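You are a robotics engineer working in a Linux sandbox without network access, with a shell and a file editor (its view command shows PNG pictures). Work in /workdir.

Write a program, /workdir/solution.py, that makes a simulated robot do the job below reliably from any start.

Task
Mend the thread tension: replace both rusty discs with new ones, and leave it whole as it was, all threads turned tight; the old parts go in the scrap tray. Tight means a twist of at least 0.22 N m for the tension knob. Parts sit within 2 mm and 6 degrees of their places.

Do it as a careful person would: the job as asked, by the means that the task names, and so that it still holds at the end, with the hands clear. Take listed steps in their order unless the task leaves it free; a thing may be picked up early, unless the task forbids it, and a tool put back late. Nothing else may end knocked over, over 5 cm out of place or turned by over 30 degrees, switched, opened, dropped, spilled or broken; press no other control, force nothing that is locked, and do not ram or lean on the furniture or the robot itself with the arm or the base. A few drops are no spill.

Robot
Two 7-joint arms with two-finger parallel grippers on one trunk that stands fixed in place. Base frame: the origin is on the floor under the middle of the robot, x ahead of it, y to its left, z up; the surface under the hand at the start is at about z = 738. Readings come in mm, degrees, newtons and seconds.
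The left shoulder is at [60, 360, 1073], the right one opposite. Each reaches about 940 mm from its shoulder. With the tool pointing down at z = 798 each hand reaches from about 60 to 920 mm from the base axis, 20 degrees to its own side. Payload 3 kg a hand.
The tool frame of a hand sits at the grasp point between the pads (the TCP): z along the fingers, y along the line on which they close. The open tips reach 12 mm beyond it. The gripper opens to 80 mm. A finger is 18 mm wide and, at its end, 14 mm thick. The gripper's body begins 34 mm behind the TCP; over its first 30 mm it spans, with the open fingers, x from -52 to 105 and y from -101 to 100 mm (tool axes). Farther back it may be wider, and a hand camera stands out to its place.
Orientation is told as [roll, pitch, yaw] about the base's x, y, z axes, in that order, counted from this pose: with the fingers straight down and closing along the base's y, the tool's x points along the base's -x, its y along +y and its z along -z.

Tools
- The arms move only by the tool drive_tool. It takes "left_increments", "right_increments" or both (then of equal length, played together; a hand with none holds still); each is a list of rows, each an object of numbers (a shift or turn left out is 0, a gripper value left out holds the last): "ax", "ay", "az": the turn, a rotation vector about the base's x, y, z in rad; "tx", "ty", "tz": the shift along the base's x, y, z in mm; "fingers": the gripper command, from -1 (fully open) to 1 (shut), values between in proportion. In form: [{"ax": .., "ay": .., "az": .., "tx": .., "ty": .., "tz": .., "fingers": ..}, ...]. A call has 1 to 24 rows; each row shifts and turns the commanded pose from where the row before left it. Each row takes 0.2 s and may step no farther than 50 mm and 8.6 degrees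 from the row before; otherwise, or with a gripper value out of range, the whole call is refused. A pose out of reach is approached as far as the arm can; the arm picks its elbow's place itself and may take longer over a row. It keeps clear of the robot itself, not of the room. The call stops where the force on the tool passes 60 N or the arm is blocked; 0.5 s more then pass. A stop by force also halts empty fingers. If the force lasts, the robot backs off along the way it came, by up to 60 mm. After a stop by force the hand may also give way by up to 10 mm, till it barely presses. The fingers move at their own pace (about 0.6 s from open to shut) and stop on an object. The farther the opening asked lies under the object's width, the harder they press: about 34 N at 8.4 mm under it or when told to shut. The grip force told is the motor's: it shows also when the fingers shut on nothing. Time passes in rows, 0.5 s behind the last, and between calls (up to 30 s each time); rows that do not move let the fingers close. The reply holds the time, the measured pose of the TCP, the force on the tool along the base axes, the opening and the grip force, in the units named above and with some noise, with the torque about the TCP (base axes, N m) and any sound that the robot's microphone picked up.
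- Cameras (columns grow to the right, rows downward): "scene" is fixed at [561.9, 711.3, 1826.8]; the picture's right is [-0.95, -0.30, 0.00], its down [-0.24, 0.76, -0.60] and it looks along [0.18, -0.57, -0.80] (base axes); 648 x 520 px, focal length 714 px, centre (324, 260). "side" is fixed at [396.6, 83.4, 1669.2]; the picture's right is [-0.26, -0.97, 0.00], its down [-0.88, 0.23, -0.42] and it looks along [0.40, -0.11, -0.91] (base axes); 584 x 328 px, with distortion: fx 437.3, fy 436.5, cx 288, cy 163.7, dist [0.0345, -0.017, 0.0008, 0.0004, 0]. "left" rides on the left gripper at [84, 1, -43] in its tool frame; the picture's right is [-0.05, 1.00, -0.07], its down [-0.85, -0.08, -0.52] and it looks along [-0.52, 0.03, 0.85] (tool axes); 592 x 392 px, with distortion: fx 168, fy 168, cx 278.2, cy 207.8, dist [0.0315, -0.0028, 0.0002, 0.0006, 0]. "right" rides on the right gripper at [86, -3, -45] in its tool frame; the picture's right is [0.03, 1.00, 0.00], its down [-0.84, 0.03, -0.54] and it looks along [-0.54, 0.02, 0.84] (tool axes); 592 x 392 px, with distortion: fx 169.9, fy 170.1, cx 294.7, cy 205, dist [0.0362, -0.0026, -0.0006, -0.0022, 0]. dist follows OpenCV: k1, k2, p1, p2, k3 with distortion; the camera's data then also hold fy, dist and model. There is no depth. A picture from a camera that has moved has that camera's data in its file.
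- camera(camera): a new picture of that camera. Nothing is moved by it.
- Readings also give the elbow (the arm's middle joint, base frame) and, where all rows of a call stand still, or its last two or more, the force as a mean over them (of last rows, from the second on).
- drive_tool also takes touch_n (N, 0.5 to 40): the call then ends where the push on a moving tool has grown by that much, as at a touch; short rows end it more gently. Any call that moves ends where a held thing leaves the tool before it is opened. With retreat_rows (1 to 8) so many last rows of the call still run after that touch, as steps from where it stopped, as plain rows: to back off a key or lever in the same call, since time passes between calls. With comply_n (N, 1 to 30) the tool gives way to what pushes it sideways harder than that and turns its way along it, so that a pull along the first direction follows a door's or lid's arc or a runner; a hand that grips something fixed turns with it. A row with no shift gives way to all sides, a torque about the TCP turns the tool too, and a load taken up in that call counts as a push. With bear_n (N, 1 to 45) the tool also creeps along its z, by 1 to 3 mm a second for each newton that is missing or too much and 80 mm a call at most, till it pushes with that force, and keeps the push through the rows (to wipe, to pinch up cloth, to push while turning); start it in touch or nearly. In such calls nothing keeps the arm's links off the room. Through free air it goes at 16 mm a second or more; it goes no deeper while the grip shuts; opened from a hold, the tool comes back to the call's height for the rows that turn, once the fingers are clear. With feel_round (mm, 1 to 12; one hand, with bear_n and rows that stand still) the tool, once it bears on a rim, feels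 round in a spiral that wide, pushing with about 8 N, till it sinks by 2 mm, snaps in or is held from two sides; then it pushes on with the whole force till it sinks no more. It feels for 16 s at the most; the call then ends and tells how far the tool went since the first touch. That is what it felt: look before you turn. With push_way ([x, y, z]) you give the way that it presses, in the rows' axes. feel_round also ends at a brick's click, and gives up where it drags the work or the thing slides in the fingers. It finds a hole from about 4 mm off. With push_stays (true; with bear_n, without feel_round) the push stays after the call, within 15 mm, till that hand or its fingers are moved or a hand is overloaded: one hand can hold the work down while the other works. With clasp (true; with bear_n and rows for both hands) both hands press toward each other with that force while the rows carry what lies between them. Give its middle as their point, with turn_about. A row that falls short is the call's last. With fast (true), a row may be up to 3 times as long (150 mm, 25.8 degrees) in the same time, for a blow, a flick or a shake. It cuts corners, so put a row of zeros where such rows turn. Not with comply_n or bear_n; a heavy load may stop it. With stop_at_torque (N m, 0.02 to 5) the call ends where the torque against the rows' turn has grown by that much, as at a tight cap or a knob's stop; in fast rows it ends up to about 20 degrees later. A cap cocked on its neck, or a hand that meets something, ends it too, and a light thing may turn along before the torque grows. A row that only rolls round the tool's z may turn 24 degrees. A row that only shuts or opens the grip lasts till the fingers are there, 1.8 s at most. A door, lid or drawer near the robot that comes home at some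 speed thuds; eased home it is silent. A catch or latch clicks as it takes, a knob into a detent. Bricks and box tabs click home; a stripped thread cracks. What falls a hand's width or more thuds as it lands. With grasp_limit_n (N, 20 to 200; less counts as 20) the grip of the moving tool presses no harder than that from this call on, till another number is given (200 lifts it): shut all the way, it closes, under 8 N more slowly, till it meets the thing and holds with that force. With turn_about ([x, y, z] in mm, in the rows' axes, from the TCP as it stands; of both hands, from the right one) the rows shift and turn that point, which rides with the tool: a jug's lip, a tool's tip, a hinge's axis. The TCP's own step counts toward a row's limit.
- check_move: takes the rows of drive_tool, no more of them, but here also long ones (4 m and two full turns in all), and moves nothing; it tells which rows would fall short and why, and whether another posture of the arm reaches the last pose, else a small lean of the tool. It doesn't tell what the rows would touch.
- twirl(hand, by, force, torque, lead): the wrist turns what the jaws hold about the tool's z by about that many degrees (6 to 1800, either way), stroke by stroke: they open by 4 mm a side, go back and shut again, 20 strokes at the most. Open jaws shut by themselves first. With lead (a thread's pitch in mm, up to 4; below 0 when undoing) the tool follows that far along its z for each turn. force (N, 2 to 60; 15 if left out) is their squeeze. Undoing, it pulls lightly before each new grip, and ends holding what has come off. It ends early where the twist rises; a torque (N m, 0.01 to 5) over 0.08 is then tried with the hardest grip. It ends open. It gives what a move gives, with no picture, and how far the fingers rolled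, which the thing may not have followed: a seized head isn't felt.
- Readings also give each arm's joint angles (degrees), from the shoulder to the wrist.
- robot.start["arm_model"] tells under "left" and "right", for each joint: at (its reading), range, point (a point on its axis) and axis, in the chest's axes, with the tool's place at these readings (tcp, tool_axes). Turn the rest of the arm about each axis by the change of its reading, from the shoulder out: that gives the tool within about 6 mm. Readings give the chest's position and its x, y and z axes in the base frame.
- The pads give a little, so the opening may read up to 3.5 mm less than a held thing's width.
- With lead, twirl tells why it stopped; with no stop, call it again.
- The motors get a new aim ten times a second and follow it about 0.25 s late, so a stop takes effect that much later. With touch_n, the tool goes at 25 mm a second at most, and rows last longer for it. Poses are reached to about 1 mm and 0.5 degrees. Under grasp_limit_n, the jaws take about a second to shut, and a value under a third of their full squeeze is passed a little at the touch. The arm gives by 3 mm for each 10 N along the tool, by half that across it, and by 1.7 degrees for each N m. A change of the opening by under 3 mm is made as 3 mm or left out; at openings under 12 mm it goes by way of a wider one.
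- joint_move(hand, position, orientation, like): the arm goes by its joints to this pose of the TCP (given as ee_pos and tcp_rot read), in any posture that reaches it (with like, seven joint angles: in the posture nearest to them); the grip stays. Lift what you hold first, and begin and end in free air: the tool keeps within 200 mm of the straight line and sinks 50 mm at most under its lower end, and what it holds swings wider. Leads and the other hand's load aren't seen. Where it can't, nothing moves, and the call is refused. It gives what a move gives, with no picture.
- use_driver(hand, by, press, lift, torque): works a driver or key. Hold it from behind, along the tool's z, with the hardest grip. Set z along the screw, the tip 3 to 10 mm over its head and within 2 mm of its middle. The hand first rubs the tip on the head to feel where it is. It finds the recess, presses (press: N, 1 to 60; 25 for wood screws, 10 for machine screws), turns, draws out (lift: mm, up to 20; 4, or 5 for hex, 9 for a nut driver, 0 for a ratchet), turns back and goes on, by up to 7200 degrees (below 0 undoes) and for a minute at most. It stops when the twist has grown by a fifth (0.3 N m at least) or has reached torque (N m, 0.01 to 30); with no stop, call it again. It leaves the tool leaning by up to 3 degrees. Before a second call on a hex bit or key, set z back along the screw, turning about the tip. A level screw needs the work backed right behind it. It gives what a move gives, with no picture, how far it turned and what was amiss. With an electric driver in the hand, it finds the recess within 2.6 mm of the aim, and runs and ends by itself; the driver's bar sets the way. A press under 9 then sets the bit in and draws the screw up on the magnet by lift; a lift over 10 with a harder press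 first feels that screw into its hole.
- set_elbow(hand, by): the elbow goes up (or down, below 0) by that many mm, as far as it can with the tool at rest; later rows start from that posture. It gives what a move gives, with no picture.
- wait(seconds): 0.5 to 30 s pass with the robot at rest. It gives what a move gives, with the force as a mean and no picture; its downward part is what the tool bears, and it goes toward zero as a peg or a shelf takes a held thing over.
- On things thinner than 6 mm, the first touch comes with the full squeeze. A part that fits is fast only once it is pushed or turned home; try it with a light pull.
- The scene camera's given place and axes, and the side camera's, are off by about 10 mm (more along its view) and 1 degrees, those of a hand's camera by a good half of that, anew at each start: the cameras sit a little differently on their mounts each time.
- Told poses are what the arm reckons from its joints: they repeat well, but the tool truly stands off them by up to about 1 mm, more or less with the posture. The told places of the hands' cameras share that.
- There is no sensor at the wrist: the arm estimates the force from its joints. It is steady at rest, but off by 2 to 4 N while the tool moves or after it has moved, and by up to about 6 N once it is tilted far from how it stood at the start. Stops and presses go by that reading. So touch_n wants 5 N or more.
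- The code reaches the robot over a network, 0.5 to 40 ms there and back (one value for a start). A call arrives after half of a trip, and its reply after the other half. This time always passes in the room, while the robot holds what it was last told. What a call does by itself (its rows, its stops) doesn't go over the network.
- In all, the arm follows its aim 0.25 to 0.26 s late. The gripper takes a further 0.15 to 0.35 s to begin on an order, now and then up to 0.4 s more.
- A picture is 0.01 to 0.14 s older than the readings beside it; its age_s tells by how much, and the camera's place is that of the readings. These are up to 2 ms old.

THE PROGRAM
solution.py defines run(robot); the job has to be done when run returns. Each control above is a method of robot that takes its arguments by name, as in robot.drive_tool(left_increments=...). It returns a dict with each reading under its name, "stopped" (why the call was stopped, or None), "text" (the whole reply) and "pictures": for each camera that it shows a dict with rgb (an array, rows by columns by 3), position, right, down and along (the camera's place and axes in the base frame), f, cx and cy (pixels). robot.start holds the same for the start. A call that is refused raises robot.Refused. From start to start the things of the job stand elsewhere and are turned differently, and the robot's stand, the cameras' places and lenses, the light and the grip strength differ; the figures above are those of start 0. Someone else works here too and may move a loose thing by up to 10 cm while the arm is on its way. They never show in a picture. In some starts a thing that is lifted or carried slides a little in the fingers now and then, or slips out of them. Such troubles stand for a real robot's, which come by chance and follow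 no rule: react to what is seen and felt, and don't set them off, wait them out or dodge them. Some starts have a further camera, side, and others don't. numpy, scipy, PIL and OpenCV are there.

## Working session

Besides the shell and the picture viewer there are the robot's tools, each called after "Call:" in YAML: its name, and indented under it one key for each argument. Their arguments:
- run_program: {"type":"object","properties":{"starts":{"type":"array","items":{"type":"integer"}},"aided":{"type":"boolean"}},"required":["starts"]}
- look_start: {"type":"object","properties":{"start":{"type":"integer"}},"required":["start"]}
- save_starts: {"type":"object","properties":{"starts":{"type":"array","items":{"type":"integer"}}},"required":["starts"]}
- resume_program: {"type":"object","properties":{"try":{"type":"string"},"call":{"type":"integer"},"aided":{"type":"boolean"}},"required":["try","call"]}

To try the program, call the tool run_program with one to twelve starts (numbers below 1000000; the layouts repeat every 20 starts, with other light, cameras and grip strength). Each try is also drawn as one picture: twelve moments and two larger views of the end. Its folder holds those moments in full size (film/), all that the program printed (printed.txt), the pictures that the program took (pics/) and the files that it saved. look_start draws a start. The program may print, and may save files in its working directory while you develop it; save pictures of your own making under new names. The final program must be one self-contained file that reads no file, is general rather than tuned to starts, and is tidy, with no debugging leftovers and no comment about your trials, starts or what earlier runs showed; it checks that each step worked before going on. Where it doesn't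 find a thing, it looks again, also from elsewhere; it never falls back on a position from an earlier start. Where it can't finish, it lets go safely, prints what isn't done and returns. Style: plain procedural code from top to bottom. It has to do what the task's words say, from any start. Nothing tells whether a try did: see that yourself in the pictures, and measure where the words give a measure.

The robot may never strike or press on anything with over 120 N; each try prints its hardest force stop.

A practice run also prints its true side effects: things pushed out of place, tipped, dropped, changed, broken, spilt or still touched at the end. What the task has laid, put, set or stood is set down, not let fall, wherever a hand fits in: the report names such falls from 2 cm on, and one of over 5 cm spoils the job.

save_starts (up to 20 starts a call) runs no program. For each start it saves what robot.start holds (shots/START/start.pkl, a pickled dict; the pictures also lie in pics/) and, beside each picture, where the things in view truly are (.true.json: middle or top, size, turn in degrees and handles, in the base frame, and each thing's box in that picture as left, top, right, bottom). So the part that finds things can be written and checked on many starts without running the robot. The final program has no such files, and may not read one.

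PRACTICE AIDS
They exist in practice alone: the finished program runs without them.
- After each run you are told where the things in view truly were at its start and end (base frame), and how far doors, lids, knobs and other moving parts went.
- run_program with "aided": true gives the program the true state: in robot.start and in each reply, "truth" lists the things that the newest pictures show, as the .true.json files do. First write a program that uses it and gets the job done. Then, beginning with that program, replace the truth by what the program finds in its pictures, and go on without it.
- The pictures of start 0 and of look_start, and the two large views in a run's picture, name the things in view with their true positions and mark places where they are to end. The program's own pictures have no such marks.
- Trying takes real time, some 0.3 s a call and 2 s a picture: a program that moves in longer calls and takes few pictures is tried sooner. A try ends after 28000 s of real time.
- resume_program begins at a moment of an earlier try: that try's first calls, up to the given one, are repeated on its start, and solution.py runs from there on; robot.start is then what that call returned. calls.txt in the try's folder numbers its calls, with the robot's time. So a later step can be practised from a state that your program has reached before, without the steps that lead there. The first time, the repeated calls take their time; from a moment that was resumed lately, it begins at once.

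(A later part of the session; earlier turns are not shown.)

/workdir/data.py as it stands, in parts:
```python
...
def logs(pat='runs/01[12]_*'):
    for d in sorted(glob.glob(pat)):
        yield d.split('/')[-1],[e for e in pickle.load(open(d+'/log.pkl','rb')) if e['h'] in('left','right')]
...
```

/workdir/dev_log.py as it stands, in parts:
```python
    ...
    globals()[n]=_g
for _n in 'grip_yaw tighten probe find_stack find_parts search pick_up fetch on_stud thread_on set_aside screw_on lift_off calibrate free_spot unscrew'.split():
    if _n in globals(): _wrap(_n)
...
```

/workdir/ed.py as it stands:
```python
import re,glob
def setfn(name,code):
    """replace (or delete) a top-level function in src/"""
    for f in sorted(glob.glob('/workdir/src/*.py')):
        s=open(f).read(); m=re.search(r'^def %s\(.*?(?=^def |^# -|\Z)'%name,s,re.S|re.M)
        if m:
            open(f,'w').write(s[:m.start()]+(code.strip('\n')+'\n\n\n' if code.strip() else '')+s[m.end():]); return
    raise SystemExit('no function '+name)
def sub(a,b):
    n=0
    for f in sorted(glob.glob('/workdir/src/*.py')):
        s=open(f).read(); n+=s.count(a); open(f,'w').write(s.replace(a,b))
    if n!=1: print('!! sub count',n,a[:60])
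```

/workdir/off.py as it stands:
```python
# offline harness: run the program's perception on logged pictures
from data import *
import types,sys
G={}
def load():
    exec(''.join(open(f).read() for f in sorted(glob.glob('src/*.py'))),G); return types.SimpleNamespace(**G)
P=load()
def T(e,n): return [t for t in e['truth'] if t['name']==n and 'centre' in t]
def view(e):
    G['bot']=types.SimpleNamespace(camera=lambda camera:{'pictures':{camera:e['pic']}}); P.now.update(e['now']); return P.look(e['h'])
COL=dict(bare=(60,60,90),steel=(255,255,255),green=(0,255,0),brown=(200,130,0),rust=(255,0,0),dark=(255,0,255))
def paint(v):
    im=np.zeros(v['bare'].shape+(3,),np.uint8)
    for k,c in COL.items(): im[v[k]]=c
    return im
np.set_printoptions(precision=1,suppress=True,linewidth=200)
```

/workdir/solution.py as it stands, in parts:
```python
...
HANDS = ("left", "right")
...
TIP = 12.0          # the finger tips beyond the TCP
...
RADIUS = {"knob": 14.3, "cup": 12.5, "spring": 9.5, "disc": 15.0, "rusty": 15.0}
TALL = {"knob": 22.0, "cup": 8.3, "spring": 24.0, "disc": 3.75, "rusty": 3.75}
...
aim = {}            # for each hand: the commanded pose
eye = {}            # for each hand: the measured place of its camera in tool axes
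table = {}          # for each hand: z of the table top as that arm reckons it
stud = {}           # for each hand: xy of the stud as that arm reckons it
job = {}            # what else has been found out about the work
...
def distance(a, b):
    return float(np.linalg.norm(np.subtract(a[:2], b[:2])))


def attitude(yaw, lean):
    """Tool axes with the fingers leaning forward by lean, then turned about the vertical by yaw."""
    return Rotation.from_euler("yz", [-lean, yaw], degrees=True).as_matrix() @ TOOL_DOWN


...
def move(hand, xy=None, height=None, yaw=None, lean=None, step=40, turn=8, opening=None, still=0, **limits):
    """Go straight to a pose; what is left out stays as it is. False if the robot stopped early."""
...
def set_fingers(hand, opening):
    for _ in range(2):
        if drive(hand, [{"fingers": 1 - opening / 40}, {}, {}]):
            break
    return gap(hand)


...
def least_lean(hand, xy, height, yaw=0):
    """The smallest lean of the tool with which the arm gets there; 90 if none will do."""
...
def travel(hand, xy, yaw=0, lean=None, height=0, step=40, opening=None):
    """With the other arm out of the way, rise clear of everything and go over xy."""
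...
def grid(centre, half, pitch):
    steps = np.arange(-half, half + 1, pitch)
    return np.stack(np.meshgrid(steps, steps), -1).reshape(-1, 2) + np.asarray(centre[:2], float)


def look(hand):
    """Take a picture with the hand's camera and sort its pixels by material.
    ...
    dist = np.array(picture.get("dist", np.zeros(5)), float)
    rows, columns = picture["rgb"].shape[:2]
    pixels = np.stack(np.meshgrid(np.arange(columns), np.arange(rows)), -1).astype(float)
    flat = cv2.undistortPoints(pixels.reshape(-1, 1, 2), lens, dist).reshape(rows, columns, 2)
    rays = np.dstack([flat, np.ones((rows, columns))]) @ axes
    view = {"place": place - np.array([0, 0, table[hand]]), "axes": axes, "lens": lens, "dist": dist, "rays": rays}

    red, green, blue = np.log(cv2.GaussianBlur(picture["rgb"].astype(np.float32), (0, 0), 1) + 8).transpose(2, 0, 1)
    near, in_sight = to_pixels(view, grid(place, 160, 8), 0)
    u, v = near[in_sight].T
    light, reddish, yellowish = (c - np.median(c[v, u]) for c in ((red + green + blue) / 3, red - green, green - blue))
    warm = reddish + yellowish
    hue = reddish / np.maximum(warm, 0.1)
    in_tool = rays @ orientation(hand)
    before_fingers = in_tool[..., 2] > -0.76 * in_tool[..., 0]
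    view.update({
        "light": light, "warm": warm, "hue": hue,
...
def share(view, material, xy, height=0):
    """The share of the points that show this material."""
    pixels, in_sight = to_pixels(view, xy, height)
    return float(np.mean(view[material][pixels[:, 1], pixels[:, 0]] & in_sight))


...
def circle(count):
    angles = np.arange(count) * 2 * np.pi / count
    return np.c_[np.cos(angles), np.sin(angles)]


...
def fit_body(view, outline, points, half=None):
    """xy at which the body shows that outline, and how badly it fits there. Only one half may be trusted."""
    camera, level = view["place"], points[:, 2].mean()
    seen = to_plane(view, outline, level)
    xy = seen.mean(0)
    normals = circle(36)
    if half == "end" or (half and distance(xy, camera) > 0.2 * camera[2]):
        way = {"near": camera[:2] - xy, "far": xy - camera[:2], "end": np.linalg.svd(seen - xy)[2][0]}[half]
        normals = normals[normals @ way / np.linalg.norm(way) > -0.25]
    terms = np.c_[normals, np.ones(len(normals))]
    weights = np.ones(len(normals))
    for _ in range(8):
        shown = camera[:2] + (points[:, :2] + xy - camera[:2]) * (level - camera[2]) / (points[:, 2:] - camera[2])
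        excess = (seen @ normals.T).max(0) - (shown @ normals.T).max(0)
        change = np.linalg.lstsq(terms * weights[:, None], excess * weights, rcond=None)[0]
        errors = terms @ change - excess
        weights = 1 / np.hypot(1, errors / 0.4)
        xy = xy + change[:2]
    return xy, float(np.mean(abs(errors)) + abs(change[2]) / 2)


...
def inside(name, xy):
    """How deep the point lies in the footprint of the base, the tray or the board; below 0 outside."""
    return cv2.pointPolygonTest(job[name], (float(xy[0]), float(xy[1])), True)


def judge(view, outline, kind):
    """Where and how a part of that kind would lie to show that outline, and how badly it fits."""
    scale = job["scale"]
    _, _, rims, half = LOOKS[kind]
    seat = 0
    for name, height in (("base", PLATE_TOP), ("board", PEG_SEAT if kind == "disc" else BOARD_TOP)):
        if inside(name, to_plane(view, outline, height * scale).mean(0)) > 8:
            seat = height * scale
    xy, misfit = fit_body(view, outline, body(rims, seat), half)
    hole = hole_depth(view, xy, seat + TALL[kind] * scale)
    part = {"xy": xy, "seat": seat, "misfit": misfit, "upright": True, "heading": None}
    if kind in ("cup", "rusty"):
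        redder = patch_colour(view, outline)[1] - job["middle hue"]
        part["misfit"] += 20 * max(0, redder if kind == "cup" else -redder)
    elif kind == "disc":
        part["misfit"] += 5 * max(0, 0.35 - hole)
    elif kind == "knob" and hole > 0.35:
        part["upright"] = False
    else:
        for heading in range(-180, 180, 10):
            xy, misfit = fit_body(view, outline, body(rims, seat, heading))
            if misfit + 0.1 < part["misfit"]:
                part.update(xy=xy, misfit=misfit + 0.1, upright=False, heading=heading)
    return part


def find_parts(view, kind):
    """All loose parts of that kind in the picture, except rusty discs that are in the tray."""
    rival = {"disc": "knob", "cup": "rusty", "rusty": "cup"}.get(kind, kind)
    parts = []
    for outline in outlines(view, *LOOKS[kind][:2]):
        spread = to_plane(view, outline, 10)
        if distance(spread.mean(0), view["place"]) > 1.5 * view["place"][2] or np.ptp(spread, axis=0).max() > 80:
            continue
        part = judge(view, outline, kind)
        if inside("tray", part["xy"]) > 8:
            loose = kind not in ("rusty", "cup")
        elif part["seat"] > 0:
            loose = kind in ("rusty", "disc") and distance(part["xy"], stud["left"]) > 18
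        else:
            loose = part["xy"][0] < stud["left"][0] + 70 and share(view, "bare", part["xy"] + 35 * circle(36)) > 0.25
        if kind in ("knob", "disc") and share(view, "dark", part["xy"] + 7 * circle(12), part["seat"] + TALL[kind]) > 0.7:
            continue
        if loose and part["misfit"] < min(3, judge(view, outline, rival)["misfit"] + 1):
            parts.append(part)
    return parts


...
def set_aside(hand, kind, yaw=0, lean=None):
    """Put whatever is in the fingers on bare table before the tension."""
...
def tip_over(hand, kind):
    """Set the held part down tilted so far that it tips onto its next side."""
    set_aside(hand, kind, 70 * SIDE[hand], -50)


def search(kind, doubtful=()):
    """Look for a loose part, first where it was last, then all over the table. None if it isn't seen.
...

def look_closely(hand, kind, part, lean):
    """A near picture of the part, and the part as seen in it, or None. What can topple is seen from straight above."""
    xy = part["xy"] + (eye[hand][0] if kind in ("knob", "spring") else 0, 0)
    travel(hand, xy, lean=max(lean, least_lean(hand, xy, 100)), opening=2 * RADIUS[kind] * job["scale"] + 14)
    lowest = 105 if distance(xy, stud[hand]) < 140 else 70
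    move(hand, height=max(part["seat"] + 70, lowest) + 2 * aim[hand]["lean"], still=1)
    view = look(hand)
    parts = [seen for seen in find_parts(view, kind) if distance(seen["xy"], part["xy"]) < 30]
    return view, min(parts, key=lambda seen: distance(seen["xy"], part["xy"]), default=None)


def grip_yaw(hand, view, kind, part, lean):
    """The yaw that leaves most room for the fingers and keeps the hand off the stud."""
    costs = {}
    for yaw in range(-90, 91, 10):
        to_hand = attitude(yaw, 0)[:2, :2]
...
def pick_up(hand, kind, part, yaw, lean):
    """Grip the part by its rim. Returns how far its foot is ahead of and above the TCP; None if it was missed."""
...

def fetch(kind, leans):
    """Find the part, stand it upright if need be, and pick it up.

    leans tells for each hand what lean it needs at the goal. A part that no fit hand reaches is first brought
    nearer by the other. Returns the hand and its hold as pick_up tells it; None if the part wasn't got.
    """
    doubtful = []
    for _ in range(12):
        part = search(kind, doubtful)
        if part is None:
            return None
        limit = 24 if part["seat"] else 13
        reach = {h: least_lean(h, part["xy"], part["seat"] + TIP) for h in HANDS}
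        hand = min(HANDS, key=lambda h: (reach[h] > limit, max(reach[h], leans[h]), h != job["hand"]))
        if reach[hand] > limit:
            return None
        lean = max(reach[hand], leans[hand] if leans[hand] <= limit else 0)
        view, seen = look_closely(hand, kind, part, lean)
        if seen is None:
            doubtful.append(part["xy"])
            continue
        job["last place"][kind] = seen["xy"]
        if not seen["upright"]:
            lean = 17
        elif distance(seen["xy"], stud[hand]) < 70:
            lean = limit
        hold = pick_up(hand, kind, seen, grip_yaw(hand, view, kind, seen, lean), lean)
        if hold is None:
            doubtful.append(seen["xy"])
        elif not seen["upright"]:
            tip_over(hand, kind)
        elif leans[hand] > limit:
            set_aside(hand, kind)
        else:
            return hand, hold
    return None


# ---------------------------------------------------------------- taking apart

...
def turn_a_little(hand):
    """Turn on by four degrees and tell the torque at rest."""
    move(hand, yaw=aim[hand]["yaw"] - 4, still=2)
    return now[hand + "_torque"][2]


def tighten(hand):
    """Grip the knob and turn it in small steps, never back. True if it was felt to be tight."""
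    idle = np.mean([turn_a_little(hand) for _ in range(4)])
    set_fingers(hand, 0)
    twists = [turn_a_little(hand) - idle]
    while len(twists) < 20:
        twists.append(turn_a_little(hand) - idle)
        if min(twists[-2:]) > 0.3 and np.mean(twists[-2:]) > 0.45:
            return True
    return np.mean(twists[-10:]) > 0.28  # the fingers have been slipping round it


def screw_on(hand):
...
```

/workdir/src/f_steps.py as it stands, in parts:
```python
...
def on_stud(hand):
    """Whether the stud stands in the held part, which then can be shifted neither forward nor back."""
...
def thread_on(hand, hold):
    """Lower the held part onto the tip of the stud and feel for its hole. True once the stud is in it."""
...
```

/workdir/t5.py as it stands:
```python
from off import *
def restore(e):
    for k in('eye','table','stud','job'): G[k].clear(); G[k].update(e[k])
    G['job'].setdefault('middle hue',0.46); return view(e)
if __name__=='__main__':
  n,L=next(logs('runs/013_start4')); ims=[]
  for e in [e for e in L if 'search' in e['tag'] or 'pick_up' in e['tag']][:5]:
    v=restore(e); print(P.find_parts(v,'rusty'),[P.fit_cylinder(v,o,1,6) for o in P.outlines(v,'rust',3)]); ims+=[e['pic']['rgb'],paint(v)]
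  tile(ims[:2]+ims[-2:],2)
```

View /tmp/a.png

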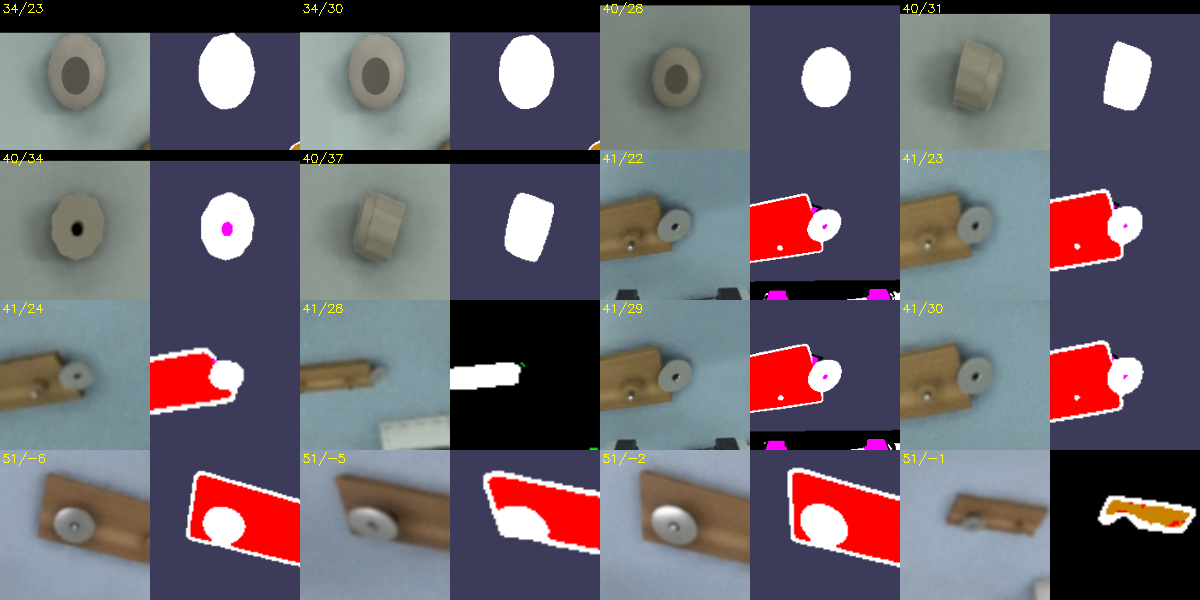

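```bash
cd /workdir && cat > e5.py <<'E'
from ed import *
sub('grid(place, 160, 8)','grid((max(place[0], 480), place[1]), 160, 8)')
sub('''        part["misfit"] += 5 * max(0, 0.35 - hole)
    elif kind == "knob" and hole > 0.35:''','''        part["misfit"] += 0 if seat else 5 * max(0, 0.35 - hole)
    elif kind == "knob" and hole > 0.8:''')
sub('''        if inside("tray", part["xy"]) > 8:
            loose = kind not in ("rusty", "cup")
        elif part["seat"] > 0:
            loose = kind in ("rusty", "disc") and distance(part["xy"], stud["left"]) > 18
        else:
            loose = part["xy"][0] < stud["left"][0] + 70 and share(view, "bare", part["xy"] + 35 * circle(36)) > 0.25
        if kind in ("knob", "disc") and share(view, "dark", part["xy"] + 7 * circle(12), part["seat"] + TALL[kind]) > 0.7:
            continue
        if loose and part["misfit"] < min(3, judge(view, outline, rival)["misfit"] + 1):
            parts.append(part)
''','''        xy = part["xy"]
        if part["seat"] > 0:
            likely = kind in ("rusty", "disc") and distance(xy, stud["left"]) > 18
        elif inside("tray", xy) > 8:
            likely = kind not in ("rusty", "cup")
        else:
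            likely = (xy[0] < max(stud["left"][0], job["board"][:, 0].mean()) + 70
                      and share(view, "bare", xy + 35 * circle(36)) > 0.25
                      and (kind in ("cup", "spring") or share(view, "dark", xy + 9 * circle(12), TALL[kind]) < 0.6)
                      and part["misfit"] < judge(view, outline, rival)["misfit"] + 1)
        if likely and part["misfit"] < 3:
            parts.append(part)
''')
setfn('look_closely','''
def look_closely(hand, kind, part, lean):
    """A near picture of the part, and the part as seen in it, or None. What can topple is seen from above."""
    xy = part["xy"] + (eye[hand][0] - 20 if kind in ("knob", "spring") else 0, 0)
    travel(hand, xy, lean=max(lean, least_lean(hand, xy, 100)), opening=2 * RADIUS[kind] * job["scale"] + 14)
    lowest = 105 if distance(xy, stud[hand]) < 140 or kind in ("knob", "spring") else 70
    move(hand, height=max(part["seat"] + 70 + 2 * aim[hand]["lean"], lowest), still=1)
    view = look(hand)
    parts = [seen for seen in find_parts(view, kind) if distance(seen["xy"], part["xy"]) < 30]
    return view, min(parts, key=lambda seen: distance(seen["xy"], part["xy"]), default=None)
''')
sub('distance(xy, camera) > 0.2 * camera[2]','distance(xy, camera) > 0.35 * camera[2]')
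sub('eye[hand][0] - 20 if','eye[hand][0] - 28 if')
setfn('grip_yaw','''
def plan_grip(hand, view, kind, part, tried):
    """The yaw that leaves most room for the fingers, keeps the hand off the stud and hasn't failed yet."""
    fingers = np.array([(x, side * (RADIUS[kind] + y)) for x in (-8, 0, 8) for y in (7, 14, 21) for side in (-1, 1)])
    costs = {}
    for yaw in range(-90, 91, 10):
        axes = attitude(yaw, 0)[:2, :2]
        behind, beside = (stud[hand] - part["xy"]) @ axes
        cost = abs(yaw) / 400 + 0.3 * sum(abs(yaw - other) < 25 for other in tried)
        cost += max(0, min(behind + 50, 125 - behind, 108 - abs(beside))) / 20
        cost += 10 * (least_lean(hand, part["xy"], part["seat"] + TIP, yaw) > most_lean(part))
        if part["seat"] == 0:
            cost -= share(view, "bare", part["xy"] + fingers @ axes.T)
        if part["heading"] is not None:
            cost += {0: 0, 90: 0.4}.get((yaw - part["heading"]) % 180, 100)
        costs[yaw] = cost
    return min(costs, key=costs.get)


def most_lean(part):
    """How far the hand may lean at that part before its body meets the table."""
    return 24 if part["seat"] else 13
''')
setfn('fetch','''
def fetch(kind, leans):
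    """Find the part, stand it upright if need be, and pick it up.

    leans tells for each hand what lean it needs at the goal. A part that no fit hand reaches is first brought
    nearer by the other. Returns the hand and its hold as pick_up tells it; None if the part wasn't got.
    """
    doubtful, tried = [], []
    for _ in range(14):
        part = search(kind, doubtful)
        if part is None:
            return None
        limit = most_lean(part)
        reach = {h: least_lean(h, part["xy"], part["seat"] + TIP) for h in HANDS}
        hand = min(HANDS, key=lambda h: (reach[h] > limit, max(reach[h], leans[h]), h != job["hand"]))
        if reach[hand] > limit:
            return None
        lean = max(reach[hand], leans[hand] if leans[hand] <= limit else 0)
        view, seen = look_closely(hand, kind, part, lean)
        if seen is None:
            doubtful.append(part["xy"])
            continue
        job["last place"][kind] = seen["xy"]
        yaw = plan_grip(hand, view, kind, seen, tried)
        lean = max(lean, least_lean(hand, seen["xy"], seen["seat"] + TIP, yaw))
        if distance(seen["xy"], stud[hand]) < 70:
            lean = limit
        hold = pick_up(hand, kind, seen, yaw, min(lean, limit) if seen["upright"] else 17)
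        tried = tried + [yaw] if hold is None else []
        if hold is None:
            continue
        if not seen["upright"]:
            tip_over(hand, kind)
        elif leans[hand] > limit:
            set_aside(hand, kind)
        else:
            return hand, hold
    return None
''')
setfn('tighten','''
def tighten(hand):
    """Grip the knob and turn it in small steps, never back. True if it was felt to be tight."""
    idle = np.mean([turn_a_little(hand) for _ in range(6)])
    set_fingers(hand, 0)
    twists = [0, 0]
    for _ in range(24):
        twists.append(turn_a_little(hand) - idle)
        if np.median(twists[-3:]) > 3 * TIGHT:
            return True
    return np.mean(twists[-12:]) > 1.25 * TIGHT  # the fingers have been slipping round it
''')
sub('''PAD = (''','''TIGHT = 0.22        # N m
PAD = (''')
E
python e5.py; sed -i "s/grip_yaw/plan_grip/" dev_log.py; python t11.py 'runs/01[567]_*'; cat src/*.py dev_log.py > solution.py; python - <<'E'
from t5 import *
n,L=next(logs('runs/017_start25')); print(T(L[-1],'tension knob'))
E
grep -E 'turn_a' runs/017_start37/trace.txt | sed 's/.*Tz//' | tr '\n' ' '; grep -E ' screw_on' runs/017_start37/trace.txt | tail -12 | cut -c1-200
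```

```text
[(('cup', 'FP'), 1), (('cup', 'hit'), 110), (('cup', 'miss'), 6), (('disc', 'FP'), 16), (('disc', 'hit'), 248), (('disc', 'miss'), 13), (('knob', 'FP'), 81), (('knob', 'hit'), 155), (('rusty', 'FP'), 4), (('rusty', 'hit'), 33), (('rusty', 'miss'), 4), (('spring', 'FP'), 13), (('spring', 'hit'), 16), (('spring', 'miss'), 1)]
139
[{'name': 'tension knob', 'centre': [478.0, -26.0, 757.0], 'size': [29.0, 29.0, 21.0], 'yaw': -111.0, 'tilt': 0, 'foot_top_z': [746.0, 768.0]}]
 -0.07 g 42.8  -0.06 g 42.8  0.02 g 42.8  -0.05 g 42.8  0.69 g 30.9  0.36 g 31.3 590.0   r screw_on<put_together 18 [671.8 -30.4 117.3] e [0.  0.1 1.3] [0.2, 0.1, -90.3] F [-0.4, -2.2, 4.0] Tz 0.04 g 30.9
592.3   r screw_on<put_together 1 [671.8 -30.4 118.5] e [0.  0.1 0.5] [0.2, 0.1, -90.4] F [0.8, -1.7, 0.4] Tz -0.06 g 42.8
594.6   r screw_on<put_together 9 [671.6 -30.1 118.9] e [-0.1  0.4  0.9] [-0.3, 0.0, 90.2] F [1.0, -2.5, 0.3] Tz -0.07 g 42.8
597.8   r screw_on<put_together 1 [671.6 -30.4 117.5] e [-0.1  0.1  1. ] [0.2, -0.1, 89.7] F [1.2, -0.3, 2.6] Tz -0.01 g 30.9
601.9   r screw_on<put_together 18 [671.8 -30.3 116.8] e [0.  0.2 0.8] [0.2, -0.2, -90.6] F [0.0, -1.3, 2.1] Tz -0.1 g 30.9
604.1   r screw_on<put_together 1 [671.6 -30.8 118.3] e [-0.1 -0.3  0.3] [0.3, 0.3, -90.4] F [0.1, -1.5, -3.1] Tz -0.13 g 42.8
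606.4   r screw_on<put_together 9 [671.9 -31.3 118.4] e [ 0.1 -0.8  0.4] [0.1, 0.4, 89.8] F [-0.3, -1.8, 0.4] Tz -0.11 g 42.8
608.9   r screw_on<put_together 1 [671.8 -31.  118.2] e [ 0.  -0.5  1.7] [0.1, 0.4, 89.6] F [-1.7, -2.7, 3.8] Tz -0.12 g 30.9
613.0   r screw_on<put_together 18 [671.6 -31.1 117.6] e [-0.1 -0.6  1.6] [0.0, 0.3, -76.2] F [1.4, -1.7, 0.7] Tz 0.15 g 30.9 STOP stopped in row 18 (right hand): the torque grew by the amount asked; 
615.2   r screw_on<put_together 1 [672.1 -30.1 117.4] e [ 0.4  0.4 -0.6] [0.0, 0.3, -76.2] F [0.1, -0.6, -0.4] Tz 0.15 g 42.8
617.5   r screw_on<put_together 9 [671.9 -30.5 118.2] e [ 0.1 -0.   0.2] [-0.1, 0.1, 90.5] F [0.1, -1.5, -0.4] Tz -0.06 g 42.8
628.9 * screw_on (right) -> True
```

Call:
run_program:
  starts: [34,40,41,51,42,43,44,46,47,48,49,50]
  aided: true

```text
start 34: the program ran to its end; ended at 707 s after 428 calls; force stops 0; side effects: none; picture: runs/018_start34/film.png
truly, at the start (base frame, mm): tension disc middle [590.0, -239.0, 761.0], turned -129.0 degrees; tension disc middle [556.0, -301.0, 761.0], turned 86.0 degrees; spring cup middle [616.0, 22.0, 813.0], turned -89.0 degrees; tension spring middle [616.0, 22.0, 825.0], turned -89.0 degrees; tension knob middle [616.0, 22.0, 852.0], turned 58.0 degrees; rusty disc middle [616.0, 22.0, 802.0], turned -89.0 degrees; rusty disc middle [616.0, 22.0, 806.0], turned -89.0 degrees; scrap tray top [482.0, 229.0, 742.0], turned -58.0 degrees; scrap tray middle [482.0, 229.0, 751.0], turned -58.0 degrees; peg board middle [573.0, -270.0, 753.0], turned -118.0 degrees; leaflet middle [820.0, -75.0, 881.0], turned -81.0 degrees
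truly, at the end (base frame, mm): tension disc middle [616.0, 22.0, 802.0], turned -129.0 degrees; tension disc middle [616.0, 22.0, 806.0], turned 86.0 degrees; spring cup middle [616.0, 22.0, 812.0], turned -89.0 degrees; tension spring middle [616.0, 22.0, 825.0], turned -90.0 degrees; tension knob middle [616.0, 22.0, 850.0], turned 172.0 degrees; rusty disc middle [483.0, 232.0, 745.0], turned -89.0 degrees; rusty disc middle [482.0, 232.0, 749.0], turned -88.0 degrees; scrap tray top [482.0, 229.0, 742.0], turned -58.0 degrees; scrap tray middle [482.0, 229.0, 751.0], turned -58.0 degrees; peg board middle [573.0, -270.0, 753.0], turned -118.0 degrees

start 40: the program ran to its end; ended at 750 s after 459 calls; force stops 0; side effects: none; picture: runs/018_start40/film.png
truly, at the start (base frame, mm): tension disc middle [782.0, -177.0, 759.0], turned -93.0 degrees; tension disc middle [790.0, -243.0, 759.0], turned 113.0 degrees; spring cup middle [770.0, 14.0, 806.0], turned -103.0 degrees; tension spring middle [770.0, 14.0, 818.0], turned -103.0 degrees; tension knob middle [770.0, 14.0, 841.0], turned 68.0 degrees; rusty disc middle [770.0, 14.0, 796.0], turned -103.0 degrees; rusty disc middle [770.0, 14.0, 800.0], turned -103.0 degrees; scrap tray top [761.0, 198.0, 742.0], turned -133.0 degrees; peg board middle [786.0, -210.0, 751.0], turned -83.0 degrees; scrap tray middle [761.0, 198.0, 750.0], turned -133.0 degrees
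truly, at the end (base frame, mm): tension disc middle [770.0, 14.0, 800.0], turned -96.0 degrees; tension disc middle [770.0, 14.0, 796.0], turned 111.0 degrees; spring cup middle [770.0, 14.0, 806.0], turned -105.0 degrees; tension spring middle [770.0, 14.0, 818.0], turned -106.0 degrees; tension knob middle [770.0, 14.0, 841.0], turned -83.0 degrees; rusty disc middle [764.0, 199.0, 744.0], turned -104.0 degrees; rusty disc middle [765.0, 199.0, 747.0], turned -103.0 degrees; scrap tray top [761.0, 197.0, 742.0], turned -133.0 degrees; ratchet strap middle [389.0, -793.0, 753.0], turned -103.0 degrees

start 41: the program ran to its end; ended at 651 s after 384 calls; force stops 0; side effects: none; picture: runs/018_start41/film.png
truly, at the start (base frame, mm): tension disc middle [834.0, -202.0, 756.0], turned -64.0 degrees; tension disc middle [846.0, -269.0, 756.0], turned -71.0 degrees; spring cup middle [782.0, 11.0, 805.0], turned -76.0 degrees; tension spring middle [782.0, 11.0, 818.0], turned -76.0 degrees; tension knob middle [782.0, 11.0, 843.0], turned 109.0 degrees; rusty disc middle [782.0, 11.0, 795.0], turned -76.0 degrees; rusty disc middle [782.0, 11.0, 799.0], turned -76.0 degrees; scrap tray top [706.0, 194.0, 739.0], turned -43.0 degrees; scrap tray middle [706.0, 194.0, 747.0], turned -43.0 degrees
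truly, at the end (base frame, mm): tension disc middle [782.0, 11.0, 799.0], turned -65.0 degrees; tension disc middle [782.0, 11.0, 795.0], turned -71.0 degrees; spring cup middle [783.0, 11.0, 805.0], turned -76.0 degrees; tension spring middle [783.0, 11.0, 817.0], turned -73.0 degrees; tension knob middle [782.0, 11.0, 841.0], turned -178.0 degrees; rusty disc middle [703.0, 187.0, 741.0], turned -75.0 degrees; rusty disc middle [703.0, 187.0, 745.0], turned -75.0 degrees; scrap tray top [707.0, 194.0, 739.0], turned -43.0 degrees

start 51: the program ran to its end; ended at 708 s after 424 calls; force stops 0; side effects: none; picture: runs/018_start51/film.png
truly, at the start (base frame, mm): tension disc middle [792.0, -107.0, 761.0], turned 67.0 degrees; tension disc middle [773.0, -179.0, 761.0], turned 73.0 degrees; spring cup middle [783.0, 101.0, 814.0], turned -86.0 degrees; tension spring middle [783.0, 101.0, 828.0], turned -86.0 degrees; tension knob middle [783.0, 101.0, 854.0], turned -86.0 degrees; rusty disc middle [783.0, 101.0, 803.0], turned -86.0 degrees; rusty disc middle [783.0, 101.0, 807.0], turned -86.0 degrees; scrap tray top [652.0, 355.0, 741.0], turned -81.0 degrees; scrap tray middle [652.0, 355.0, 749.0], turned -81.0 degrees; peg board middle [783.0, -143.0, 752.0], turned -105.0 degrees
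truly, at the end (base frame, mm): tension disc middle [783.0, 101.0, 803.0], turned 67.0 degrees; tension disc middle [783.0, 101.0, 807.0], turned 73.0 degrees; spring cup middle [783.0, 100.0, 814.0], turned -86.0 degrees; tension spring middle [784.0, 100.0, 828.0], turned -86.0 degrees; tension knob middle [783.0, 101.0, 854.0], turned -111.0 degrees; rusty disc middle [659.0, 354.0, 743.0], turned -86.0 degrees; rusty disc middle [659.0, 354.0, 747.0], turned -85.0 degrees; scrap tray top [652.0, 355.0, 741.0], turned -81.0 degrees; scrap tray middle [652.0, 355.0, 749.0], turned -81.0 degrees

start 42: the program ran to its end; ended at 623 s after 370 calls; force stops 0; side effects: none; picture: runs/018_start42/film.png
truly, at the start (base frame, mm): tension disc middle [789.0, -115.0, 752.0], turned 79.0 degrees; tension disc middle [771.0, -179.0, 752.0], turned 79.0 degrees; spring cup middle [713.0, 101.0, 800.0], turned -83.0 degrees; tension spring middle [713.0, 101.0, 812.0], turned -83.0 degrees; tension knob middle [713.0, 101.0, 836.0], turned -13.0 degrees; rusty disc middle [713.0, 101.0, 790.0], turned -83.0 degrees; rusty disc middle [713.0, 101.0, 794.0], turned -83.0 degrees; scrap tray top [683.0, 275.0, 735.0], turned -53.0 degrees; scrap tray middle [683.0, 275.0, 743.0], turned -53.0 degrees; peg board middle [780.0, -148.0, 744.0], turned -106.0 degrees
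truly, at the end (base frame, mm): tension disc middle [713.0, 101.0, 790.0], turned 79.0 degrees; tension disc middle [713.0, 101.0, 794.0], turned 79.0 degrees; spring cup middle [713.0, 101.0, 800.0], turned -83.0 degrees; tension spring middle [713.0, 100.0, 812.0], turned -84.0 degrees; tension knob middle [713.0, 101.0, 835.0], turned -15.0 degrees; rusty disc middle [683.0, 264.0, 737.0], turned -83.0 degrees; rusty disc middle [683.0, 264.0, 741.0], turned -84.0 degrees; scrap tray top [683.0, 275.0, 735.0], turned -53.0 degrees; scrap tray middle [683.0, 275.0, 743.0], turned -53.0 degrees

start 43: the program ran to its end; ended at 774 s after 473 calls; force stops 0; side effects: none; picture: runs/018_start43/film.png
truly, at the start (base frame, mm): tension disc middle [697.0, -162.0, 759.0], turned -56.0 degrees; tension disc middle [747.0, -215.0, 759.0], turned -63.0 degrees; spring cup middle [728.0, 58.0, 811.0], turned -79.0 degrees; tension spring middle [728.0, 58.0, 824.0], turned -79.0 degrees; tension knob middle [728.0, 58.0, 849.0], turned -79.0 degrees; rusty disc middle [728.0, 58.0, 800.0], turned -79.0 degrees; rusty disc middle [728.0, 58.0, 804.0], turned -79.0 degrees; scrap tray top [590.0, 205.0, 740.0], turned -74.0 degrees; scrap tray middle [590.0, 205.0, 747.0], turned -74.0 degrees; peg board middle [722.0, -189.0, 750.0], turned -47.0 degrees
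truly, at the end (base frame, mm): tension disc middle [728.0, 58.0, 800.0], turned -55.0 degrees; tension disc middle [728.0, 58.0, 804.0], turned -63.0 degrees; spring cup middle [728.0, 58.0, 811.0], turned -76.0 degrees; tension spring middle [729.0, 58.0, 824.0], turned -79.0 degrees; tension knob middle [728.0, 58.0, 849.0], turned -86.0 degrees; rusty disc middle [591.0, 204.0, 742.0], turned -79.0 degrees; rusty disc middle [592.0, 204.0, 746.0], turned -80.0 degrees; scrap tray top [590.0, 205.0, 740.0], turned -74.0 degrees; scrap tray middle [590.0, 205.0, 747.0], turned -74.0 degrees

start 44: the program ran to its end; ended at 627 s after 383 calls; force stops 0; side effects: none; picture: runs/018_start44/film.png
truly, at the start (base frame, mm): tension disc middle [784.0, -242.0, 768.0], turned 109.0 degrees; tension disc middle [785.0, -309.0, 768.0], turned -69.0 degrees; spring cup middle [786.0, -97.0, 816.0], turned -89.0 degrees; tension spring middle [786.0, -96.0, 828.0], turned -89.0 degrees; tension knob middle [786.0, -97.0, 853.0], turned 141.0 degrees; rusty disc middle [786.0, -97.0, 806.0], turned -89.0 degrees; rusty disc middle [786.0, -97.0, 810.0], turned -89.0 degrees; scrap tray top [765.0, 106.0, 750.0], turned -87.0 degrees; scrap tray middle [765.0, 106.0, 758.0], turned -87.0 degrees; peg board middle [785.0, -275.0, 760.0], turned -88.0 degrees
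truly, at the end (base frame, mm): tension disc middle [786.0, -96.0, 806.0], turned 110.0 degrees; tension disc middle [785.0, -96.0, 810.0], turned -71.0 degrees; spring cup middle [785.0, -97.0, 816.0], turned -90.0 degrees; tension spring middle [785.0, -96.0, 828.0], turned -90.0 degrees; tension knob middle [786.0, -97.0, 851.0], turned -155.0 degrees; rusty disc middle [765.0, 109.0, 752.0], turned -63.0 degrees; rusty disc middle [765.0, 109.0, 756.0], turned -64.0 degrees; scrap tray top [766.0, 106.0, 750.0], turned -87.0 degrees

start 46: the program ran to its end; ended at 684 s after 418 calls; force stops 0; side effects: none; picture: runs/018_start46/film.png
truly, at the start (base frame, mm): tension disc middle [555.0, -174.0, 751.0], turned 129.0 degrees; tension disc middle [591.0, -229.0, 751.0], turned -61.0 degrees; spring cup middle [724.0, 13.0, 799.0], turned -101.0 degrees; tension spring middle [724.0, 13.0, 811.0], turned -101.0 degrees; tension knob middle [724.0, 13.0, 834.0], turned 4.0 degrees; rusty disc middle [724.0, 13.0, 789.0], turned -101.0 degrees; rusty disc middle [724.0, 13.0, 793.0], turned -101.0 degrees; scrap tray top [763.0, 265.0, 734.0], turned -115.0 degrees; peg board middle [573.0, -201.0, 744.0], turned -56.0 degrees; leaflet middle [918.0, -133.0, 873.0], turned -90.0 degrees; scrap tray middle [763.0, 265.0, 743.0], turned -115.0 degrees
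truly, at the end (base frame, mm): tension disc middle [725.0, 12.0, 793.0], turned 129.0 degrees; tension disc middle [724.0, 12.0, 789.0], turned -61.0 degrees; spring cup middle [725.0, 12.0, 799.0], turned -104.0 degrees; tension spring middle [725.0, 12.0, 811.0], turned -104.0 degrees; tension knob middle [724.0, 13.0, 834.0], turned -133.0 degrees; rusty disc middle [767.0, 260.0, 736.0], turned -102.0 degrees; rusty disc middle [768.0, 260.0, 740.0], turned -101.0 degrees; scrap tray top [763.0, 265.0, 734.0], turned -115.0 degrees; peg board middle [573.0, -203.0, 744.0], turned -56.0 degrees

start 47: the program ran to its end; ended at 1656 s after 1224 calls; force stops 0; side effects: none; picture: runs/018_start47/film.png
truly, at the start (base frame, mm): tension disc middle [723.0, 148.0, 757.0], turned -58.0 degrees; tension disc middle [697.0, 216.0, 757.0], turned 120.0 degrees; spring cup middle [742.0, -100.0, 809.0], turned -91.0 degrees; tension spring middle [742.0, -100.0, 822.0], turned -91.0 degrees; tension knob middle [742.0, -100.0, 848.0], turned -118.0 degrees; rusty disc middle [742.0, -100.0, 798.0], turned -91.0 degrees; rusty disc middle [742.0, -100.0, 802.0], turned -91.0 degrees; scrap tray top [626.0, -252.0, 738.0], turned 52.0 degrees; scrap tray middle [626.0, -252.0, 747.0], turned 52.0 degrees; peg board middle [709.0, 182.0, 749.0], turned 111.0 degrees
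truly, at the end (base frame, mm): tension disc middle [742.0, -100.0, 802.0], turned -64.0 degrees; tension disc middle [742.0, -100.0, 798.0], turned 116.0 degrees; spring cup middle [742.0, -100.0, 809.0], turned -98.0 degrees; tension spring middle [742.0, -100.0, 822.0], turned -100.0 degrees; tension knob middle [742.0, -100.0, 847.0], turned -24.0 degrees; rusty disc middle [633.0, -259.0, 740.0], turned -91.0 degrees; rusty disc middle [633.0, -259.0, 745.0], turned -92.0 degrees; scrap tray top [626.0, -252.0, 738.0], turned 52.0 degrees; scrap tray middle [626.0, -252.0, 747.0], turned 52.0 degrees

start 48: the program ran to its end; ended at 701 s after 424 calls; force stops 0; side effects: none; picture: runs/018_start48/film.png
truly, at the start (base frame, mm): tension disc middle [803.0, -117.0, 770.0], turned -132.0 degrees; tension disc middle [781.0, -186.0, 770.0], turned 68.0 degrees; spring cup middle [721.0, 28.0, 822.0], turned -79.0 degrees; tension spring middle [721.0, 28.0, 835.0], turned -79.0 degrees; tension knob middle [721.0, 28.0, 860.0], turned -79.0 degrees; rusty disc middle [721.0, 28.0, 811.0], turned -79.0 degrees; rusty disc middle [721.0, 28.0, 815.0], turned -79.0 degrees; scrap tray top [739.0, 283.0, 751.0], turned -56.0 degrees; peg board middle [792.0, -152.0, 762.0], turned -107.0 degrees; scrap tray middle [739.0, 283.0, 759.0], turned -56.0 degrees; leaflet middle [952.0, 1.0, 884.0], turned -81.0 degrees
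truly, at the end (base frame, mm): tension disc middle [722.0, 28.0, 815.0], turned -130.0 degrees; tension disc middle [722.0, 28.0, 811.0], turned 59.0 degrees; spring cup middle [722.0, 27.0, 822.0], turned -78.0 degrees; tension spring middle [722.0, 27.0, 835.0], turned -79.0 degrees; tension knob middle [721.0, 28.0, 860.0], turned -53.0 degrees; rusty disc middle [757.0, 296.0, 753.0], turned -76.0 degrees; rusty disc middle [757.0, 296.0, 757.0], turned -80.0 degrees; scrap tray top [738.0, 289.0, 751.0], turned -56.0 degrees

start 49: the program ran to its end; ended at 648 s after 398 calls; force stops 0; side effects: none; picture: runs/018_start49/film.png
truly, at the start (base frame, mm): tension disc middle [654.0, 55.0, 761.0], turned 68.0 degrees; tension disc middle [628.0, -9.0, 761.0], turned 82.0 degrees; spring cup middle [714.0, 165.0, 810.0], turned -78.0 degrees; tension spring middle [714.0, 165.0, 823.0], turned -78.0 degrees; tension knob middle [714.0, 165.0, 847.0], turned -36.0 degrees; rusty disc middle [714.0, 165.0, 800.0], turned -78.0 degrees; rusty disc middle [714.0, 165.0, 804.0], turned -78.0 degrees; scrap tray top [600.0, 322.0, 743.0], turned -104.0 degrees; scrap tray middle [600.0, 322.0, 751.0], turned -104.0 degrees; peg board middle [641.0, 23.0, 753.0], turned -111.0 degrees
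truly, at the end (base frame, mm): tension disc middle [715.0, 165.0, 804.0], turned 67.0 degrees; tension disc middle [715.0, 165.0, 800.0], turned 82.0 degrees; spring cup middle [715.0, 165.0, 810.0], turned -78.0 degrees; tension spring middle [715.0, 166.0, 823.0], turned -78.0 degrees; tension knob middle [714.0, 165.0, 846.0], turned -135.0 degrees; rusty disc middle [605.0, 308.0, 745.0], turned -78.0 degrees; rusty disc middle [606.0, 308.0, 749.0], turned -78.0 degrees; scrap tray top [600.0, 321.0, 743.0], turned -104.0 degrees; scrap tray middle [600.0, 321.0, 751.0], turned -104.0 degrees

start 50: the program ran to its end; ended at 607 s after 372 calls; force stops 0; side effects: none; picture: runs/018_start50/film.png
truly, at the start (base frame, mm): tension disc middle [824.0, -113.0, 771.0], turned -81.0 degrees; tension disc middle [826.0, -181.0, 771.0], turned -97.0 degrees; spring cup middle [748.0, 55.0, 821.0], turned -79.0 degrees; tension spring middle [748.0, 55.0, 833.0], turned -79.0 degrees; tension knob middle [748.0, 55.0, 858.0], turned 55.0 degrees; rusty disc middle [748.0, 55.0, 810.0], turned -79.0 degrees; rusty disc middle [748.0, 55.0, 814.0], turned -79.0 degrees; scrap tray top [654.0, 241.0, 753.0], turned -65.0 degrees; scrap tray middle [654.0, 241.0, 762.0], turned -65.0 degrees; peg board middle [825.0, -147.0, 763.0], turned -89.0 degrees
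truly, at the end (base frame, mm): tension disc middle [748.0, 55.0, 810.0], turned -82.0 degrees; tension disc middle [748.0, 55.0, 814.0], turned -97.0 degrees; spring cup middle [748.0, 55.0, 821.0], turned -78.0 degrees; tension spring middle [748.0, 55.0, 833.0], turned -78.0 degrees; tension knob middle [748.0, 55.0, 857.0], turned -94.0 degrees; rusty disc middle [663.0, 264.0, 755.0], turned -79.0 degrees; rusty disc middle [664.0, 263.0, 759.0], turned -79.0 degrees; scrap tray top [655.0, 241.0, 753.0], turned -64.0 degrees; scrap tray middle [655.0, 241.0, 762.0], turned -64.0 degrees
```

```bash
cd /workdir && cat > rep.py <<'E'
import glob,re,sys,collections
for f in sorted(glob.glob(sys.argv[1]+'/trace.txt')):
    s=open(f).read(); L=s.split('\n')
    p=[float(x) for x in re.findall(r'\* probe \(\w+\) -> ([\d.]+)',s)]
    tz=[float(x) for x in re.findall(r'turn_a_little.* Tz (\S+)',s)]
    print(f.split('/')[1][9:],'P',' '.join('%.0f'%(x/p[0]*113.7) for x in p[1:-1]),'%.1f'%(p[-1]-p[0]) if p else '','| T %.2f:'%(sum(tz[:6])/6),*['%.1f'%t for t in tz[6:36]])
    c=collections.Counter()
    for l in L:
        if 'left the tool' in l: c['SLIP@'+l.split()[0]+l.split()[2]]+=1
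        elif 'heard' in l: c['heard@'+l.split()[0]+l.split()[2]+re.search(r'heard: \w+',l)[0][6:]]+=1
        elif 'STOP' in l and not re.search(r' (touch_down|probe|screw_on)<',l): c['stop:'+l.split()[2]]+=1
        if re.search(r'\* pick_up.*None$',l): c['missed']+=1
        if re.search(r'\* thread_on.*False',l): c['nohole']+=1
        if re.search(r'\* on_stud.*False',l): c['feel']+=1
        m=re.search(r'\* search \((\w+),.*-> \{',l)
        if m: c['s_'+m[1]]+=1
    for k,n in(('s_disc',2),('s_cup',1),('s_knob',1)): c[k]-=n
    if +c: print('     ',dict(+c))
E
python rep.py 'runs/018*'; grep '\* search (rusty' runs/018_start47/trace.txt | head -3 | cut -c1-200; grep -m3 -B1 '\* find_parts ({view}, rusty) -> ({' runs/018_start47/trace.txt | cut -c1-120
```

```text
34 P 91 63 56 58 62 90 118 -2.4 | T -0.19: -0.1 -0.2 -0.1 -0.1 -0.3 -0.3 -0.3 -0.2 -0.3 -0.3 -0.2 -0.2 -0.3 -0.2 -0.3 -0.2 -0.1 -0.2 -0.1 -0.2 -0.2 -0.2 -0.3 -0.3 -0.3 -0.3 -0.4 -0.3 -0.3 -0.3
      {'feel': 2, 'stop:thread_on<fit<put_together': 2, 'stop:fit<put_together': 1}
40 P 91 63 77 56 60 63 91 118 -0.3 | T 0.08: 0.5 0.5 0.3 0.3 0.1 0.2 0.6 0.4 0.7 0.8 0.5 0.6 0.5 0.2 0.1 0.2 0.1 0.5 0.6 0.5 0.6 0.3 0.2 0.1 0.1 0.1 0.1 0.1 0.1 0.0
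      {'feel': 3, 'stop:thread_on<fit<put_together': 3}
41 P 91 63 56 59 63 91 118 -1.4 | T 0.07: 0.4 0.4 0.6 0.5 0.7 0.5 0.6 0.5 0.7 0.6 0.7 0.9 0.9
      {'stop:fit<put_together': 1}
42 P 91 63 56 60 63 91 118 -1.0 | T -0.08: 0.3 0.1 -0.1 0.0 0.5 0.5 0.4 0.6 0.5 0.6
      {'stop:fit<put_together': 1, 'feel': 1, 'stop:thread_on<fit<put_together': 1}
43 P 92 64 56 60 64 92 119 -0.1 | T -0.10: -0.2 0.1 -0.1 -0.1 -0.1 -0.1 -0.0 -0.1 -0.3 -0.1 -0.2 0.0 -0.1 -0.3 -0.1 -0.3 -0.2 -0.2 -0.2 -0.1 -0.1 0.1 -0.0 0.1 -0.1 -0.1 -0.0 -0.0 0.2 -0.1
      {'s_rusty': 3, 'feel': 1, 'stop:thread_on<fit<put_together': 1}
44 P 91 63 56 60 63 91 118 -1.7 | T 0.15: 0.5 0.5 0.3 0.1 0.6 0.1 0.6 0.7 0.7 0.6 0.8 0.8 0.8 0.9 0.9
46 P 91 64 56 60 64 92 118 -0.2 | T -0.09: 0.1 0.1 0.1 0.1 0.2 0.3 0.3 0.3 0.1 0.4 0.2 0.2 0.1 0.2 0.1 0.3 0.4 0.3 0.3 0.1 0.2 -0.0 0.2 0.3
      {'s_rusty': 1, 'feel': 1, 'stop:thread_on<fit<put_together': 1}
47 P 91 63 56 60 64 91 118 113 -0.8 | T -0.01: -0.2 0.4 0.6 0.3 0.2 0.5 0.4 -0.1 -0.1 -0.1 0.1 0.3 0.5 0.2 0.1 0.3 0.3 -0.2 0.2 0.6 0.3 0.1 -0.0 0.0 -0.1 -0.1 0.0 -0.1 0.1 0.0
      {'SLIP@154.4travel<carry<set_aside': 1, 's_knob': 5, 'missed': 1}
48 P 92 64 56 60 64 92 119 -0.3 | T -0.04: 0.4 0.3 0.6 0.5 0.7 0.5 0.6 1.0 0.8
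      {'SLIP@340.1thread_on<fit<put_together': 1, 'feel': 3, 'nohole': 1, 'stop:thread_on<fit<put_together': 1, 'stop:fit<put_together': 1}
49 P 91 63 56 60 63 91 119 -1.2 | T -0.03: 0.3 0.4 0.1 0.5 0.6 0.3 0.4 0.5 0.7 0.9
      {'s_rusty': 1, 'stop:fit<put_together': 1}
50 P 91 63 56 59 63 91 117 -1.3 | T 0.13: 0.6 0.7 0.7 0.6 0.7 1.1 0.6 1.1
      {'stop:fit<put_together': 1}
51 P 92 105 64 56 60 64 92 119 -0.1 | T -0.12: 0.2 0.0 0.4 0.7 0.2 0.4 0.1 0.3 0.1 -0.0 0.7 0.8
      {'s_knob': 1, 'missed': 1}
263.8 * search (rusty, ()) -> None
```

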